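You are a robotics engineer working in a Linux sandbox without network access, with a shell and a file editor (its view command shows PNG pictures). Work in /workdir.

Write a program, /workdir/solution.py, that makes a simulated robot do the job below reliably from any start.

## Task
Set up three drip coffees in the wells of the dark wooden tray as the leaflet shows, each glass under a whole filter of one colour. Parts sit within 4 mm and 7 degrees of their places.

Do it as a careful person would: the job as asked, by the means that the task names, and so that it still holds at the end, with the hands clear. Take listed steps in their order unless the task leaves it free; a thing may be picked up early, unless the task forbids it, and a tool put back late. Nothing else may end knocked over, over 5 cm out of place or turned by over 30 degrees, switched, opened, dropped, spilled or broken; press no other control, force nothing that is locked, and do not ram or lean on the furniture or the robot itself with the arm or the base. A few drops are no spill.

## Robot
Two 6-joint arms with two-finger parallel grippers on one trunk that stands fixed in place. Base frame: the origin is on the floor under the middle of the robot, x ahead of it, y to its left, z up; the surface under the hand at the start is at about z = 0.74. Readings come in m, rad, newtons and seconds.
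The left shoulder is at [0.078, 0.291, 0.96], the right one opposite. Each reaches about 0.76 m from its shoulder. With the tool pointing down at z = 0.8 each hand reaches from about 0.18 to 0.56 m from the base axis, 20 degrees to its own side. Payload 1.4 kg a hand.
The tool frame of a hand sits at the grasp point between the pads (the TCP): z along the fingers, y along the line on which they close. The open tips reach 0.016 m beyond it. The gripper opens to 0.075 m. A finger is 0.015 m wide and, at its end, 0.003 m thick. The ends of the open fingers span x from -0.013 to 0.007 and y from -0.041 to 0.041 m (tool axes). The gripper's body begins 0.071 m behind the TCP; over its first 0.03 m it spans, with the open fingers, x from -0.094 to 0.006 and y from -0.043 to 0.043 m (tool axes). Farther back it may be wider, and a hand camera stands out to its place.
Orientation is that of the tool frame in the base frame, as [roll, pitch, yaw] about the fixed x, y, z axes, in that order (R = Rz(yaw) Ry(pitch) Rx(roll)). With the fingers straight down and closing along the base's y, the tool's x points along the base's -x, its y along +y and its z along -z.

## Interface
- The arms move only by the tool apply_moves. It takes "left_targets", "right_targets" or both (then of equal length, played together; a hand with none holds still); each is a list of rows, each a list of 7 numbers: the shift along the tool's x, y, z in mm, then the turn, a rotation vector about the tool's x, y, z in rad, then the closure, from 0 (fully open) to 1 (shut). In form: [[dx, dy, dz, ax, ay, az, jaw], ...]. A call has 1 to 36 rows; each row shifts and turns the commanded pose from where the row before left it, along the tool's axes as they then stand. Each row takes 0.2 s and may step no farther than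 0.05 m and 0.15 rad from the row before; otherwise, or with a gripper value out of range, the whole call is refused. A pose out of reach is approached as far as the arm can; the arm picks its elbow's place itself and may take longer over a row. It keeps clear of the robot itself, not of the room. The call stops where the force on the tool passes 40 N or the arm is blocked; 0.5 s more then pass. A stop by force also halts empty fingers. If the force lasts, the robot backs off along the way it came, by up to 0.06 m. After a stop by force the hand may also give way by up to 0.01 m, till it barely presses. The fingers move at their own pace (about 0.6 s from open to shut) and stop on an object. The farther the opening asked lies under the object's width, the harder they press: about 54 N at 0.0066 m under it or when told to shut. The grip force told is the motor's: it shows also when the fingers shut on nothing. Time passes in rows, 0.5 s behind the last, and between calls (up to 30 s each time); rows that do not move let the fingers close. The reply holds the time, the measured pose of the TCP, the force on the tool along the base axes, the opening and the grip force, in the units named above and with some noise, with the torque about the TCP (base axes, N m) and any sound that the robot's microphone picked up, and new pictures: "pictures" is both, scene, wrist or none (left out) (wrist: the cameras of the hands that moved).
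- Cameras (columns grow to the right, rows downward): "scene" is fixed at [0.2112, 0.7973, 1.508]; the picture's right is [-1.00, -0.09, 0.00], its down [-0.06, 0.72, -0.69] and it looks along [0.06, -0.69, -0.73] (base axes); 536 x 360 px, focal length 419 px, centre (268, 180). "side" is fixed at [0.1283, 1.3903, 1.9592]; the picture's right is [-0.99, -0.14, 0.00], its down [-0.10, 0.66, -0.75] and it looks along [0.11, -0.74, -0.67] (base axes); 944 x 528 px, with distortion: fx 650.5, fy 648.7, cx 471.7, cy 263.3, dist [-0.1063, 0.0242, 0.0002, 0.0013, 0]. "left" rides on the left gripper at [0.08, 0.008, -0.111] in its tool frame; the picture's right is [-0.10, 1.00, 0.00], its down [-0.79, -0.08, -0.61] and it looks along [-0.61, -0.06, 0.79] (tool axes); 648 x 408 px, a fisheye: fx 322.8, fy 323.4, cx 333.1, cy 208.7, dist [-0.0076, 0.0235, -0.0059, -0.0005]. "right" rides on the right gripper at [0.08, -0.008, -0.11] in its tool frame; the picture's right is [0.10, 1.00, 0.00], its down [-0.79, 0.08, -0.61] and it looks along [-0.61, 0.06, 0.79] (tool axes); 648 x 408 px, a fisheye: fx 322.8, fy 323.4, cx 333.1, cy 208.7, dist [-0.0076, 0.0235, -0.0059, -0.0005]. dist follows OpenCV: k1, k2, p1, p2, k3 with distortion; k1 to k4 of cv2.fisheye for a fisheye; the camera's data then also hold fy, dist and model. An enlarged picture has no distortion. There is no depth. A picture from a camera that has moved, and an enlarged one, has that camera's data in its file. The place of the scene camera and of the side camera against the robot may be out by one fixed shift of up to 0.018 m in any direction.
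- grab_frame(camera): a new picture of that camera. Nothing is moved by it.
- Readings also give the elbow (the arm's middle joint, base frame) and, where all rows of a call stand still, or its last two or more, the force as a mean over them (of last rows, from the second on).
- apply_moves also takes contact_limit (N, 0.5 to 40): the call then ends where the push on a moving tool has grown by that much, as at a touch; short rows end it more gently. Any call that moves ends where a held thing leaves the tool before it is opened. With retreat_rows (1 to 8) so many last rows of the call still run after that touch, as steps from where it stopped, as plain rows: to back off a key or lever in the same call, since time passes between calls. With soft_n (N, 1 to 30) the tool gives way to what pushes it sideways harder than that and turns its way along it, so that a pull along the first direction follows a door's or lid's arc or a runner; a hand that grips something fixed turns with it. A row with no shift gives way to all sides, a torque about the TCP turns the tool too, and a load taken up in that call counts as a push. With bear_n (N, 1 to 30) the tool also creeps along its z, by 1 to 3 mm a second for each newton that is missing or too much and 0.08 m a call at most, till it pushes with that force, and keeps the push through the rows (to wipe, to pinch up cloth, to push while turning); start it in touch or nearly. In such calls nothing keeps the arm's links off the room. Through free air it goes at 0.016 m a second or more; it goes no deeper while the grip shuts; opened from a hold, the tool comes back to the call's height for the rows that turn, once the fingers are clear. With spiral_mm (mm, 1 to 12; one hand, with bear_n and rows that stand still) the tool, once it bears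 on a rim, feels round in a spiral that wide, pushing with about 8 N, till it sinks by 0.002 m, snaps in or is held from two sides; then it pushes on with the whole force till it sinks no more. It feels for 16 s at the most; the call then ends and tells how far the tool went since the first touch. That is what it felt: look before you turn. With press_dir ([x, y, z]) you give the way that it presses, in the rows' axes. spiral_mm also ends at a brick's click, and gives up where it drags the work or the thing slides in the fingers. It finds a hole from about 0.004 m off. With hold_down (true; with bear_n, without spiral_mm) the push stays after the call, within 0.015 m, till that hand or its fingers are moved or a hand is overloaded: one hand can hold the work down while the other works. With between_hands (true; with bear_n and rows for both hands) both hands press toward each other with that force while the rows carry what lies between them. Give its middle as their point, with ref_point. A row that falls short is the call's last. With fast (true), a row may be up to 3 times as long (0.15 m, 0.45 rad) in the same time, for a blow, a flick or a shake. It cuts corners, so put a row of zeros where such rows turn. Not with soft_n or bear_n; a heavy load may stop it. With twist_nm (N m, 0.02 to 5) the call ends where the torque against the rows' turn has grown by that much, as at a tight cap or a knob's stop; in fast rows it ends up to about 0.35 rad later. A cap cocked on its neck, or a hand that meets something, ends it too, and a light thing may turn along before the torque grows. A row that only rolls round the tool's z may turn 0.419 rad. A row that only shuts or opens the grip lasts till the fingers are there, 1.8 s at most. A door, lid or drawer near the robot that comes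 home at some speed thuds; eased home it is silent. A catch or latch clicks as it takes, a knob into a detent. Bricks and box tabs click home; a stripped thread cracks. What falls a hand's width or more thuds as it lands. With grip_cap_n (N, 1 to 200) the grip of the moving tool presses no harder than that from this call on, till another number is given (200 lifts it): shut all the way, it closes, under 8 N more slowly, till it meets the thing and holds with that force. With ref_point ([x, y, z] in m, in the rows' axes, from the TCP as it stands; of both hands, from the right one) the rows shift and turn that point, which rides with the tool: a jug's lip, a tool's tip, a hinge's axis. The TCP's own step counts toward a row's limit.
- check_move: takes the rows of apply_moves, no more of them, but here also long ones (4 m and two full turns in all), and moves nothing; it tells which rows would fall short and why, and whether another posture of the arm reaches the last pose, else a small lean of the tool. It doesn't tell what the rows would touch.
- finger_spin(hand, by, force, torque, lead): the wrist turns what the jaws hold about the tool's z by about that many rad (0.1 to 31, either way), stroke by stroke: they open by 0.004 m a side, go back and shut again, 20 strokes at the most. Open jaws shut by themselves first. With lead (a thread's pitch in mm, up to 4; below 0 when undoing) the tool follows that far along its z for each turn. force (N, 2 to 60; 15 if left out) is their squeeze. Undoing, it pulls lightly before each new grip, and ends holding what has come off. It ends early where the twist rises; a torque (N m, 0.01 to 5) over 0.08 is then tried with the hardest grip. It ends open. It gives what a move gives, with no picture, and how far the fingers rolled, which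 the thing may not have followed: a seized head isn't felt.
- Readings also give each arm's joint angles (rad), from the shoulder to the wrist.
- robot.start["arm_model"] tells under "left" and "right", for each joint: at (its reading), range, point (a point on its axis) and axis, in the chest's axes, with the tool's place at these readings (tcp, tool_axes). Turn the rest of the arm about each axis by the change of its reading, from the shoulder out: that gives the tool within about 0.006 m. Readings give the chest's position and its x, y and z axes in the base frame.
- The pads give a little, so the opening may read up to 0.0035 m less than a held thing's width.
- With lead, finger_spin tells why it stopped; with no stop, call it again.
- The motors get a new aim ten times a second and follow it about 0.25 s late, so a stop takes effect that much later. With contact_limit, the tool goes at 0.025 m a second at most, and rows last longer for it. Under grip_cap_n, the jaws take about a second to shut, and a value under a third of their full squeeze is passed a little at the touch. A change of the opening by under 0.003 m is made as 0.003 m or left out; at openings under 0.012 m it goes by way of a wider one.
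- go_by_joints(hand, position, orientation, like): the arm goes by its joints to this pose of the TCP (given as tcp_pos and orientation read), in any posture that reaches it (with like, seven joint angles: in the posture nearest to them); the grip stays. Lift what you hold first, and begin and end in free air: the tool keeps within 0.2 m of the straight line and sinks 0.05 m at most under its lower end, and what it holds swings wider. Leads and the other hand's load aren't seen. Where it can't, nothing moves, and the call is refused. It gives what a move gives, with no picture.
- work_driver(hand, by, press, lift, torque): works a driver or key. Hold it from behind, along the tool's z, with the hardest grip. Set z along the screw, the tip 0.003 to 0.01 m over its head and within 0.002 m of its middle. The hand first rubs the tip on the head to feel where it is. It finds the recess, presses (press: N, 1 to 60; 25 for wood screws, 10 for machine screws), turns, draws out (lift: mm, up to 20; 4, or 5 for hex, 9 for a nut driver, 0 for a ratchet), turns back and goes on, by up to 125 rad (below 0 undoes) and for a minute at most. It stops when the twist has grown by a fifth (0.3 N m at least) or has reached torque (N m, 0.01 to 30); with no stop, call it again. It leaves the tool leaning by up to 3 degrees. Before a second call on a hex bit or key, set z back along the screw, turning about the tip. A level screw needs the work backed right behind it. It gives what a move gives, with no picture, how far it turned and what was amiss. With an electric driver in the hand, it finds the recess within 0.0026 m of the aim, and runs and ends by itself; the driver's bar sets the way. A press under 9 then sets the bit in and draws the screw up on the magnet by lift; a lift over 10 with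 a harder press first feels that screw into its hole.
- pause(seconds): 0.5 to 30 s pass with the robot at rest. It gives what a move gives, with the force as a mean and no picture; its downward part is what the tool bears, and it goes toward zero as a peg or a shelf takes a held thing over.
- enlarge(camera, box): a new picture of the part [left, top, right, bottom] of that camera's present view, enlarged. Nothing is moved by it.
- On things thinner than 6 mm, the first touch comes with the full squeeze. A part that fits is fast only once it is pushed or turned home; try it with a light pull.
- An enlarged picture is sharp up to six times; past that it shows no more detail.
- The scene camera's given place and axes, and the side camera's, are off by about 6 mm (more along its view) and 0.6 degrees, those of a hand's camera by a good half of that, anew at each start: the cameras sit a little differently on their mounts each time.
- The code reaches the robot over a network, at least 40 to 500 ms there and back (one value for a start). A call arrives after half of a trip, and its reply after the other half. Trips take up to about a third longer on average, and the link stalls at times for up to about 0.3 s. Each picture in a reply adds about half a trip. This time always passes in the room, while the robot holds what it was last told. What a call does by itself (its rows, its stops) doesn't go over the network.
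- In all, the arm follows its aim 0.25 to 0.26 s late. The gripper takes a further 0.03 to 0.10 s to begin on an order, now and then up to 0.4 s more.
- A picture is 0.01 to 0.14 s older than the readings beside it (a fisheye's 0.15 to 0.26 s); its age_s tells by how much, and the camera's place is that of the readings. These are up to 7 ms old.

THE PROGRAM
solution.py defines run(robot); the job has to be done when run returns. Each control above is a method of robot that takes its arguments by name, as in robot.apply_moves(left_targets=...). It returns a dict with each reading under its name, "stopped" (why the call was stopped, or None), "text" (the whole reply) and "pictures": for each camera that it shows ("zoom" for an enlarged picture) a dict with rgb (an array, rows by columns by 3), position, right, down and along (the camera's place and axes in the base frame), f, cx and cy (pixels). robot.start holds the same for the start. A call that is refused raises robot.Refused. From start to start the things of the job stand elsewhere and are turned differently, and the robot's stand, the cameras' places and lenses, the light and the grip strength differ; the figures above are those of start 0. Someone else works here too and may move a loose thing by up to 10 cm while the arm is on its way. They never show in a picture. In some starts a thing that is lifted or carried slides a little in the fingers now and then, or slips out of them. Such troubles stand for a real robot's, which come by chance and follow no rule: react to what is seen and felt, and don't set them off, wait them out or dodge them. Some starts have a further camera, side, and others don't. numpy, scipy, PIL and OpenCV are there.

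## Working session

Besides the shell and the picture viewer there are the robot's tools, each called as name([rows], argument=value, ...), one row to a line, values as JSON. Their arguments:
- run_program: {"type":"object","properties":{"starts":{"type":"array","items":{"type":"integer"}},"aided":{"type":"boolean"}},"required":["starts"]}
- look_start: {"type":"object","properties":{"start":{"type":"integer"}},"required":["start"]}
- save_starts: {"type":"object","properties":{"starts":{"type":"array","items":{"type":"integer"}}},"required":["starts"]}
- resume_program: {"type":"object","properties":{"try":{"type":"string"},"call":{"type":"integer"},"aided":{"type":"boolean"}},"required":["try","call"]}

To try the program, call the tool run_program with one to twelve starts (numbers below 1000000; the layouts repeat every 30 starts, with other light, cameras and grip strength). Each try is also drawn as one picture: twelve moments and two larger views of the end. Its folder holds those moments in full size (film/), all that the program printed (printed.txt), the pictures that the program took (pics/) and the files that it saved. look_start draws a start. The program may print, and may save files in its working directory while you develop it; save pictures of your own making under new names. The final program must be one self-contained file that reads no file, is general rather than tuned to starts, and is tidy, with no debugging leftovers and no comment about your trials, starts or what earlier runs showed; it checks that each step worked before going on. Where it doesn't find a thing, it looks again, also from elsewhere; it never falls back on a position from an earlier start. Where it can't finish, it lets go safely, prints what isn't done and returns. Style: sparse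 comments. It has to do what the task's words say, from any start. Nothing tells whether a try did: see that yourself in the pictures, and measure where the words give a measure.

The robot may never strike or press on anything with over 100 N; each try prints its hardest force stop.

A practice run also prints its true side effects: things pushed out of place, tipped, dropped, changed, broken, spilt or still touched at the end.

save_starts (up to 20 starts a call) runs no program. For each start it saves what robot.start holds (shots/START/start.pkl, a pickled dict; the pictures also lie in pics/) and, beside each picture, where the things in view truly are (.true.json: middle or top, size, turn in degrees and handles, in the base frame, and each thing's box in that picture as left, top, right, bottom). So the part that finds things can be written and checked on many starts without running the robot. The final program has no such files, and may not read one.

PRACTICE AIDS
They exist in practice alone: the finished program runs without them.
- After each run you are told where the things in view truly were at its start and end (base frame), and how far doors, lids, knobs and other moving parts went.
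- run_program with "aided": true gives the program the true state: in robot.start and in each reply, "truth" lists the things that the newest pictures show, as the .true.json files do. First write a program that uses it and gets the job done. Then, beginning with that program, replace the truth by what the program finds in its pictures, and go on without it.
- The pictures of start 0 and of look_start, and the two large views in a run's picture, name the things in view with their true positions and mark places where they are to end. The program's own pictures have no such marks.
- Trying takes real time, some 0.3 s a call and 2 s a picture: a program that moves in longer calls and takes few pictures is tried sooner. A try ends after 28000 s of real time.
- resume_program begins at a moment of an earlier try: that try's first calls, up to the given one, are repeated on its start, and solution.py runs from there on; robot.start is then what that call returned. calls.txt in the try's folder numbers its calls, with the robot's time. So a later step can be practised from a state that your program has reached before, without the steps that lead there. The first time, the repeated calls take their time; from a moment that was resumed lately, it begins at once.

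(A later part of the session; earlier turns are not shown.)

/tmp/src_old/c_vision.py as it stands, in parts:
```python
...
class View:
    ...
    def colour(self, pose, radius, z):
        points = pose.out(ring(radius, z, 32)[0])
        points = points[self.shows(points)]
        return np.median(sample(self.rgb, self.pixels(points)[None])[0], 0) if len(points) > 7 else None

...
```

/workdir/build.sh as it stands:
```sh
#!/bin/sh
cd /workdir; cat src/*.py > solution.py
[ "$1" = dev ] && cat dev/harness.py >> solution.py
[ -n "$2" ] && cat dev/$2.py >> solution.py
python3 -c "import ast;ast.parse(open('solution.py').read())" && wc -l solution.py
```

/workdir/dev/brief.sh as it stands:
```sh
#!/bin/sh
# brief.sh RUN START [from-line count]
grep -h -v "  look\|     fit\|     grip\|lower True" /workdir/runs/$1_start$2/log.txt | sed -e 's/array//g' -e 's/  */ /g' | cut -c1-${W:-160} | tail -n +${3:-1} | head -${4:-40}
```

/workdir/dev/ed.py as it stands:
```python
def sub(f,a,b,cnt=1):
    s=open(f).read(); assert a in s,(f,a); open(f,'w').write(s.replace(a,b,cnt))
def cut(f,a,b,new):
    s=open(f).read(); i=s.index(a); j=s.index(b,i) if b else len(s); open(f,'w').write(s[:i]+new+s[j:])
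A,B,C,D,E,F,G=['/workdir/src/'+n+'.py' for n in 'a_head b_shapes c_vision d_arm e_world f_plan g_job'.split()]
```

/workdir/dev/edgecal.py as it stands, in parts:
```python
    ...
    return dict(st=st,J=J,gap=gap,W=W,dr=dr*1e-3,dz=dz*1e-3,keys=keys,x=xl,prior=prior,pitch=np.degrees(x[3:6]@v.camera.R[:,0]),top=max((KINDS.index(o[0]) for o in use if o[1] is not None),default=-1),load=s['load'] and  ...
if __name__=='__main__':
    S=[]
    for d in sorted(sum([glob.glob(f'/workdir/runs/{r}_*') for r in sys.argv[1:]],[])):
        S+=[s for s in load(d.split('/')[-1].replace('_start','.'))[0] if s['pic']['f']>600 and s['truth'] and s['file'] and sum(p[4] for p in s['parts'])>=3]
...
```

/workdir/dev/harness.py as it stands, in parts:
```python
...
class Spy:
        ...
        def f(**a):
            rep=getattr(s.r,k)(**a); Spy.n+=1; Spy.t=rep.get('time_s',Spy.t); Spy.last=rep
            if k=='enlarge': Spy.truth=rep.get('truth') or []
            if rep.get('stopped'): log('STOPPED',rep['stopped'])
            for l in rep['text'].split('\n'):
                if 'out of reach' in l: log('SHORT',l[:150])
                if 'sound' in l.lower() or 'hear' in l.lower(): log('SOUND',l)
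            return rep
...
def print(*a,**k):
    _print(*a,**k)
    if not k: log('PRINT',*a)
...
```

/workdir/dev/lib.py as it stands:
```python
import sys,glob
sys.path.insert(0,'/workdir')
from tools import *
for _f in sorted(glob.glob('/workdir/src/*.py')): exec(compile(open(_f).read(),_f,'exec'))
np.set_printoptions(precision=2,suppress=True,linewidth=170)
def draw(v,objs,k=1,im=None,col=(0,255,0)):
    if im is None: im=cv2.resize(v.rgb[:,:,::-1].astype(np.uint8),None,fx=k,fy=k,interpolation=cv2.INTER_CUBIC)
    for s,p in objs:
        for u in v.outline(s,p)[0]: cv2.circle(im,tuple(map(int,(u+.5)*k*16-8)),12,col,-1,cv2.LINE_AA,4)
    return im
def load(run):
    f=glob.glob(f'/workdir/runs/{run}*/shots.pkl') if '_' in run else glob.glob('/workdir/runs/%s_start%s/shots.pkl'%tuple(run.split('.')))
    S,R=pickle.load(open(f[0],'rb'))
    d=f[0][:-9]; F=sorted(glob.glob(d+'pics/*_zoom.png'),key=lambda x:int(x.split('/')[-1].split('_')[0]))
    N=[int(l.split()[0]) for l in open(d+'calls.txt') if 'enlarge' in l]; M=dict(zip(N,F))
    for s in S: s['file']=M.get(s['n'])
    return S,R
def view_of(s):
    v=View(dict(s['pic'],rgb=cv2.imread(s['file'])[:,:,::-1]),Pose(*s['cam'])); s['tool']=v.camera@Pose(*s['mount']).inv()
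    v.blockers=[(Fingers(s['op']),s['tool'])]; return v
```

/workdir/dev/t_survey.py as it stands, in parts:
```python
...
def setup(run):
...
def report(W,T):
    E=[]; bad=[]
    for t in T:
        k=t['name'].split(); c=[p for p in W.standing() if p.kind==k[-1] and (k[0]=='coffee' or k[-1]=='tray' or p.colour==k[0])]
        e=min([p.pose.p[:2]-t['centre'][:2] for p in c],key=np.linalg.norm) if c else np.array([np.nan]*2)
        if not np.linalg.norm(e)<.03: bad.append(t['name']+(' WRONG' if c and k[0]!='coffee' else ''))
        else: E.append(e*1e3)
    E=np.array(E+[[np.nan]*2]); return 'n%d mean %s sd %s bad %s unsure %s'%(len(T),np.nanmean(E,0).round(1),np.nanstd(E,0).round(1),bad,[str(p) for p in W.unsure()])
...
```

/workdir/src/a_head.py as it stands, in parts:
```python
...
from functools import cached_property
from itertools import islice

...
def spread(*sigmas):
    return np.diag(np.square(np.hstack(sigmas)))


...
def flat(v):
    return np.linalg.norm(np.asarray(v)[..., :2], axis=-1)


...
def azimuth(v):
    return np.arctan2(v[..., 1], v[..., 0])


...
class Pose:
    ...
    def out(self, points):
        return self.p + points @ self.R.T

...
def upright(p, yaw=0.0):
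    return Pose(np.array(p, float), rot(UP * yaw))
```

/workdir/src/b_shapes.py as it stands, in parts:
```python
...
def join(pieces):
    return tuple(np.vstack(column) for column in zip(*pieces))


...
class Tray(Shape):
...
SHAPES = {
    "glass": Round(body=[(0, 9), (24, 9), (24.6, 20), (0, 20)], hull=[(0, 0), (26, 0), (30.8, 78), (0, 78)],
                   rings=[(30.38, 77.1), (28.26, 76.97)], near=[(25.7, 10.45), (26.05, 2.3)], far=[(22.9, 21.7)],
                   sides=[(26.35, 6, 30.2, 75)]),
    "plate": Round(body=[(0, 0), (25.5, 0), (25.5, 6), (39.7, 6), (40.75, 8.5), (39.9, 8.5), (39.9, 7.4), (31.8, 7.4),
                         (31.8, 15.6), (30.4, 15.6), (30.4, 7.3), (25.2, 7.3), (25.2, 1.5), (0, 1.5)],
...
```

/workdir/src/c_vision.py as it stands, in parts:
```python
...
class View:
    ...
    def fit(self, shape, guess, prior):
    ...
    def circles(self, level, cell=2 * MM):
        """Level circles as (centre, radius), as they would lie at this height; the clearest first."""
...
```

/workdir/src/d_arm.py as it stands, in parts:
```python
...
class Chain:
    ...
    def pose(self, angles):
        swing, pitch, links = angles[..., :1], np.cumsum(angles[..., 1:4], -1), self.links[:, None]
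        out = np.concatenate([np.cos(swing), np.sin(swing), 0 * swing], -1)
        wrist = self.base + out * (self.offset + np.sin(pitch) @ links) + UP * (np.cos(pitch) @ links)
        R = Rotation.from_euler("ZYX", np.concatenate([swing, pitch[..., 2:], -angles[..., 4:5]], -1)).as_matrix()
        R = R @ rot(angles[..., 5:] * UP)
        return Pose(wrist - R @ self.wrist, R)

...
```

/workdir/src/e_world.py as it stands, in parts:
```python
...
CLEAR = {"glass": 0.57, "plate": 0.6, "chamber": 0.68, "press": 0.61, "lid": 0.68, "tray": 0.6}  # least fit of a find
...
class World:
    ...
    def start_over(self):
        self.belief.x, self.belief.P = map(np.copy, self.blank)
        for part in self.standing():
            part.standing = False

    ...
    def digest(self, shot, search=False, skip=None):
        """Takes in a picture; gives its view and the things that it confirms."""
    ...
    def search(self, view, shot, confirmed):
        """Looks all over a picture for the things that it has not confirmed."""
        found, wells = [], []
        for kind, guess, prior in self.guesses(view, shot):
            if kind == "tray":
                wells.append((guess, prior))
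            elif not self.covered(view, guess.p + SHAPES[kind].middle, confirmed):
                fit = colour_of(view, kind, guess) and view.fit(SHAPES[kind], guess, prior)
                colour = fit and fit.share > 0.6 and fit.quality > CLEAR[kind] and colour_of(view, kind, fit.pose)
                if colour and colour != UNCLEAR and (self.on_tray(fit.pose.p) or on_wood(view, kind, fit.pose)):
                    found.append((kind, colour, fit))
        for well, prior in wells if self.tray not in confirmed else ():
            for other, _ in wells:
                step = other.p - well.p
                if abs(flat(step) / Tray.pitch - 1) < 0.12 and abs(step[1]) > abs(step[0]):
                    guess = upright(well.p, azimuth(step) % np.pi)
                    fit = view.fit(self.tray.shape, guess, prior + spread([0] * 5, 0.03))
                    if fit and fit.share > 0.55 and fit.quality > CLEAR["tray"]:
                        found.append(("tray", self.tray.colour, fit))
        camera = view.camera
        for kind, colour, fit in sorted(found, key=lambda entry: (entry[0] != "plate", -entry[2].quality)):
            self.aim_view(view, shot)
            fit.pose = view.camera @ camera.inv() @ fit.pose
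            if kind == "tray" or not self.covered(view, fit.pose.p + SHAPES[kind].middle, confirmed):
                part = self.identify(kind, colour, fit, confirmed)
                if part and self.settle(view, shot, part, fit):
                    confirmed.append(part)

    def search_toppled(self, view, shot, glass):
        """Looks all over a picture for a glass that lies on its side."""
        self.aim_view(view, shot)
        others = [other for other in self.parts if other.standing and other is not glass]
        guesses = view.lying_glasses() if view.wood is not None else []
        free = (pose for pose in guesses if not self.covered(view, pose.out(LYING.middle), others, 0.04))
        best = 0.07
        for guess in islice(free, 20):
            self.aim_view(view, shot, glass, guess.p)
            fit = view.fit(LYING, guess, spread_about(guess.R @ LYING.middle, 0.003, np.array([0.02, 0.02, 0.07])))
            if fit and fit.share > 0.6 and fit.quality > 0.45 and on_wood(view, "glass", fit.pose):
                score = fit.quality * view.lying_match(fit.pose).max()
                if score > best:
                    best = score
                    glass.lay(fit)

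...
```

```bash
cd /workdir/dev && head -12 ../runs/020_start113/log.txt | cut -c1-150 >/dev/null; W=170 ./brief.sh 020 113 1 8; cat > /tmp/t113.py <<'E'
import sys; sys.path.insert(0,'/workdir/dev')
from t_survey import *
W,arms,shots,T=setup(sys.argv[1])
def richness(shot):
    W.start_over(); return len(W.digest(shot,search=True)[1])
r=[richness(s) for s in shots]; print(r)
order=sorted(range(14),key=lambda i:-r[i]); W.start_over()
for i in order:
    v,c=W.digest(shots[i],search=True); print(i,' '.join(p.colour[0]+p.kind[:2] for p in c),'|',W.tray.standing and (W.tray.pose.p,round(np.degrees(azimuth(W.tray.pose.R[:,0]))),round(W.tray.merit,2)))
print(report(W,T)); print([t for t in T if 'tray' in t['name'] or 'gold filter plate' in t['name']]); print([p.pose.p for p in W.parts if p.kind=='plate'])
E
python3 /tmp/t113.py 020.113
```

```text
 7 13 calibrate left True [ 83.5 7.7 -108.2]
 31 49 calibrate right True [ 86.8 -9.6 -112.1]
 51 77 left dq [ 0.3 0.4 -0.4 2.2 -0.5 1.0] tool [-0.4 0.6 -3.0] [0.5 0.2 0.2] base [ 4.8 -2.1 -3.2]
 51 77 right dq [ 0.1 0.8 -1.0 0.2 0.7 -1.3] tool [-0.5 -0.1 -2.7] [-0.4 0.1 -0.3] base [-2.1 -3.5 -0.5]
 51 77 unsure
 51 77 PICK clear glass left tilt 0.3 cost 0.0 slot 0 spot None
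 81 149 picked True open 60.8
 107 179 placed clear glass truth (([534.0, 175.0, 751.0]), 0) 
[3, 3, 7, 6, 9, 7, 3, 1, 4, 9, 2, 9, 7, 4]
4 gpl rch bch gpr gli gch rpr cgl wtr | (array([0.54, 0.17, 0.74]), 92, np.float64(0.48))
9 gch gpr rpr gli bch rli bli cgl | (array([0.54, 0.17, 0.74]), 92, np.float64(0.48))
11 gpr rpr gch gli bch rch wtr cgl cgl cgl | (array([0.53, 0.17, 0.74]), 92, np.float64(0.54))
2 wtr cgl rpr cgl rch rpl bpl bpr cgl | (array([0.53, 0.18, 0.74]), 92, np.float64(0.54))
5 rpr gpr wtr bli gch rch bch gli | (array([0.53, 0.18, 0.74]), 92, np.float64(0.54))
12 rpr gpr wtr bpr bch rch bpl cgl | (array([0.53, 0.18, 0.74]), 92, np.float64(0.54))
3 bpl rpl cgl cgl | (array([0.53, 0.18, 0.74]), 93, np.float64(0.54))
8 rli bli gch gpr | (array([0.53, 0.18, 0.74]), 92, np.float64(0.54))
13 bli gpr rpr gch wtr | (array([0.53, 0.18, 0.74]), 92, np.float64(0.54))
0 bpl rpl | (array([0.53, 0.18, 0.74]), 92, np.float64(0.54))
1 bpl bpr rpl wtr | (array([0.53, 0.18, 0.74]), 92, np.float64(0.54))
6 bpr rpr wtr gpr cgl | (array([0.53, 0.18, 0.74]), 92, np.float64(0.54))
10 gch gli | (array([0.53, 0.18, 0.74]), 92, np.float64(0.54))
7 rli | (array([0.53, 0.18, 0.74]), 92, np.float64(0.54))
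n16 mean [-2.3 -2.5] sd [4.  5.1] bad ['coffee tray', 'gold filter plate WRONG'] unsure ['clear glass', 'gold plate']
[{'name': 'coffee tray', 'centre': [0.536, 0.061, 0.749], 'size': [0.36, 0.11, 0.018], 'yaw': -88.0, 'tilt': 0, 'foot_top_z': [0.74, 0.758]}, {'name': 'gold filter plate', 'centre': [0.699, 0.507, 0.772], 'size': [0.082, 0.082, 0.016], 'yaw': -77.0, 'tilt': 0, 'foot_top_z': [0.764, 0.78]}]
[array([0.58, 0.48, 0.76]), array([0.75, 0.15, 0.76]), array([0.46, 0.46, 0.76])]
```

```bash
cd /workdir/dev && cat > t_tray.py <<'E'
from lib import *
import multiprocessing as mp
cv2.setNumThreads(1)
def one(run):
    S,_=load(run); last={}
    for s in S:
        if s['n']<=51: last[s['n']]=s
    full=[s for s in S if s['n']<=60][-1]; out=[]
    for s in last.values():
        T=[p for p in s['parts'] if p[0]=='tray']
        if not T or not s['file']: continue
        v=view_of(s); v.blockers.append((Stand,upright([0,0,0]))); pose=Pose(T[0][2],T[0][3])
        F=[v.fit(SHAPES['tray'],pose@upright([k*.115,0,0]),spread([.003]*3,[.02]*3)) for k in (0,-1,1)]
        out.append([(f.share,f.quality) if f else (0,0) for f in F])
    a=np.array(out); m=a.prod(2); e=a[...,0]*(a[...,1]-.5); acc=(a[...,0]>.55)&(a[...,1]>.6)
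    best=e.argmax(1); wrong=[(tuple(a[i,0].round(2)),tuple(a[i,best[i]].round(2))) for i in range(len(a)) if best[i] and acc[i,best[i]]]
    return '%s true best merit %.2f q%.2f n%d | wrong best merit %.2f, accepted %d, maxq %.2f | still wrong %s'%(run,m[:,0].max(),a[m[:,0].argmax(),0,1],acc[:,0].sum(),m[:,1:].max(),acc[:,1:].sum(),(a[:,1:,1]*(a[:,1:,0]>.55)).max(),wrong)
if __name__=='__main__':
    runs=[d.split('/')[-1].replace('_start','.') for r in sys.argv[1:] for d in sorted(glob.glob(f'/workdir/runs/{r}_*'))]
    with mp.Pool(2) as P:
        for r in P.imap(one,runs): print(r.replace('np.float64',''),flush=True)
E
time python3 t_tray.py 020 025 031
```

```text
020.101 true best merit 0.79 q0.80 n7 | wrong best merit 0.56, accepted 4, maxq 0.71 | still wrong []
020.102 true best merit 0.74 q0.76 n7 | wrong best merit 0.48, accepted 2, maxq 0.66 | still wrong []
020.103 true best merit 0.79 q0.79 n4 | wrong best merit 0.50, accepted 4, maxq 0.67 | still wrong []
020.105 true best merit 0.80 q0.83 n7 | wrong best merit 0.48, accepted 2, maxq 0.69 | still wrong []
020.106 true best merit 0.77 q0.77 n7 | wrong best merit 0.51, accepted 5, maxq 0.74 | still wrong []
020.109 true best merit 0.84 q0.84 n4 | wrong best merit 0.51, accepted 3, maxq 0.67 | still wrong []
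020.110 true best merit 0.80 q0.84 n6 | wrong best merit 0.54, accepted 2, maxq 0.65 | still wrong []
020.111 true best merit 0.76 q0.78 n6 | wrong best merit 0.49, accepted 3, maxq 0.65 | still wrong []
020.112 true best merit 0.77 q0.77 n7 | wrong best merit 0.50, accepted 3, maxq 0.66 | still wrong []
020.113 true best merit 0.80 q0.80 n7 | wrong best merit 0.53, accepted 3, maxq 0.66 | still wrong []
020.98 true best merit 0.80 q0.82 n6 | wrong best merit 0.51, accepted 2, maxq 0.66 | still wrong []
020.99 true best merit 0.82 q0.82 n7 | wrong best merit 0.50, accepted 2, maxq 0.66 | still wrong []
025.103 true best merit 0.80 q0.80 n4 | wrong best merit 0.51, accepted 4, maxq 0.68 | still wrong []
025.106 true best merit 0.77 q0.78 n7 | wrong best merit 0.51, accepted 5, maxq 0.73 | still wrong []
025.109 true best merit 0.84 q0.84 n4 | wrong best merit 0.51, accepted 3, maxq 0.67 | still wrong []
025.11 true best merit 0.77 q0.78 n7 | wrong best merit 0.56, accepted 4, maxq 0.72 | still wrong []
025.113 true best merit 0.80 q0.80 n7 | wrong best merit 0.54, accepted 3, maxq 0.67 | still wrong []
025.24 true best merit 0.79 q0.79 n6 | wrong best merit 0.51, accepted 0, maxq 0.57 | still wrong []
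025.25 true best merit 0.75 q0.75 n7 | wrong best merit 0.47, accepted 2, maxq 0.66 | still wrong []
025.26 true best merit 0.77 q0.77 n7 | wrong best merit 0.48, accepted 2, maxq 0.69 | still wrong []
025.27 true best merit 0.79 q0.79 n6 | wrong best merit 0.57, accepted 2, maxq 0.67 | still wrong []
025.28 true best merit 0.77 q0.77 n6 | wrong best merit 0.47, accepted 0, maxq 0.60 | still wrong []
025.29 true best merit 0.85 q0.86 n4 | wrong best merit 0.51, accepted 2, maxq 0.66 | still wrong []
025.30 true best merit 0.72 q0.73 n7 | wrong best merit 0.45, accepted 3, maxq 0.64 | still wrong []
031.210 true best merit 0.76 q0.76 n7 | wrong best merit 0.45, accepted 3, maxq 0.63 | still wrong []
031.211 true best merit 0.81 q0.82 n7 | wrong best merit 0.54, accepted 3, maxq 0.67 | still wrong []
031.212 true best merit 0.78 q0.79 n7 | wrong best merit 0.52, accepted 3, maxq 0.67 | still wrong []
031.213 true best merit 0.79 q0.79 n7 | wrong best merit 0.52, accepted 0, maxq 0.58 | still wrong []
031.214 true best merit 0.78 q0.78 n7 | wrong best merit 0.51, accepted 1, maxq 0.73 | still wrong []
031.215 true best merit 0.84 q0.84 n4 | wrong best merit 0.54, accepted 1, maxq 0.65 | still wrong []
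031.216 true best merit 0.83 q0.84 n5 | wrong best merit 0.51, accepted 2, maxq 0.70 | still wrong []
031.217 true best merit 0.75 q0.75 n6 | wrong best merit 0.46, accepted 3, maxq 0.70 | still wrong []
031.218 true best merit 0.81 q0.82 n4 | wrong best merit 0.52, accepted 1, maxq 0.61 | still wrong []
031.219 true best merit 0.83 q0.83 n7 | wrong best merit 0.51, accepted 1, maxq 0.73 | still wrong []
031.220 true best merit 0.74 q0.74 n7 | wrong best merit 0.45, accepted 1, maxq 0.64 | still wrong []
031.221 true best merit 0.74 q0.75 n7 | wrong best merit 0.50, accepted 3, maxq 0.64 | still wrong []
real	1m2.071s
user	2m1.508s
sys	0m1.124s
```

```bash
cd /workdir/dev && python3 - <<'E'
from ed import *
cut(E,'        for well, prior in wells if self.tray not in confirmed else ():','        camera = view.camera\n','''        if self.tray not in confirmed:
            found += [("tray", self.tray.colour, fit) for fit in self.trays(view, wells)]
''')
sub(E,'''    def search_toppled(''','''    def trays(self, view, wells):
        """Fits of the tray on pairs of circles. Its wells look alike, so it is tried one well along as well."""
        shape = self.tray.shape
        for (well, prior), (other, _) in permutations(wells, 2):
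            step = other.p - well.p
            if abs(flat(step) / Tray.pitch - 1) < 0.12 and abs(step[1]) > abs(step[0]):
                fit = view.fit(shape, upright(well.p, azimuth(step) % np.pi), prior + spread([0] * 5, 0.03))
                if fit and fit.quality > 0.55:
                    along = [fit.pose @ upright([k * Tray.pitch, 0, 0]) for k in (-1, 1)]
                    fits = [fit] + [view.fit(shape, pose, spread([0.003] * 3, [0.02] * 3)) for pose in along]
                    fit = max(filter(None, fits), key=lambda fit: fit.share * (fit.quality - 0.5))
                    if fit.share > 0.55 and fit.quality > CLEAR["tray"]:
                        yield fit

    def search_toppled(''')
sub(A,'from itertools import islice','from itertools import islice, permutations')
E
python3 /tmp/t113.py 020.113 | tail -8; cd ..; ./build.sh dev
```

```text
0 bpl rpl gpl | (array([0.53, 0.06, 0.74]), 93, np.float64(0.8))
1 bpl bpr rpl wtr | (array([0.53, 0.06, 0.74]), 93, np.float64(0.8))
6 bpr rpr wtr gpr cgl | (array([0.53, 0.06, 0.74]), 93, np.float64(0.8))
10 gch gli | (array([0.53, 0.06, 0.74]), 93, np.float64(0.8))
7 rli | (array([0.53, 0.06, 0.74]), 92, np.float64(0.8))
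n16 mean [-2.6 -0.9] sd [1.7 0.9] bad [] unsure []
[{'name': 'coffee tray', 'centre': [0.536, 0.061, 0.749], 'size': [0.36, 0.11, 0.018], 'yaw': -88.0, 'tilt': 0, 'foot_top_z': [0.74, 0.758]}, {'name': 'gold filter plate', 'centre': [0.699, 0.507, 0.772], 'size': [0.082, 0.082, 0.016], 'yaw': -77.0, 'tilt': 0, 'foot_top_z': [0.764, 0.78]}]
[array([0.58, 0.48, 0.76]), array([0.69, 0.51, 0.76]), array([0.46, 0.45, 0.76])]
1854 solution.py
```

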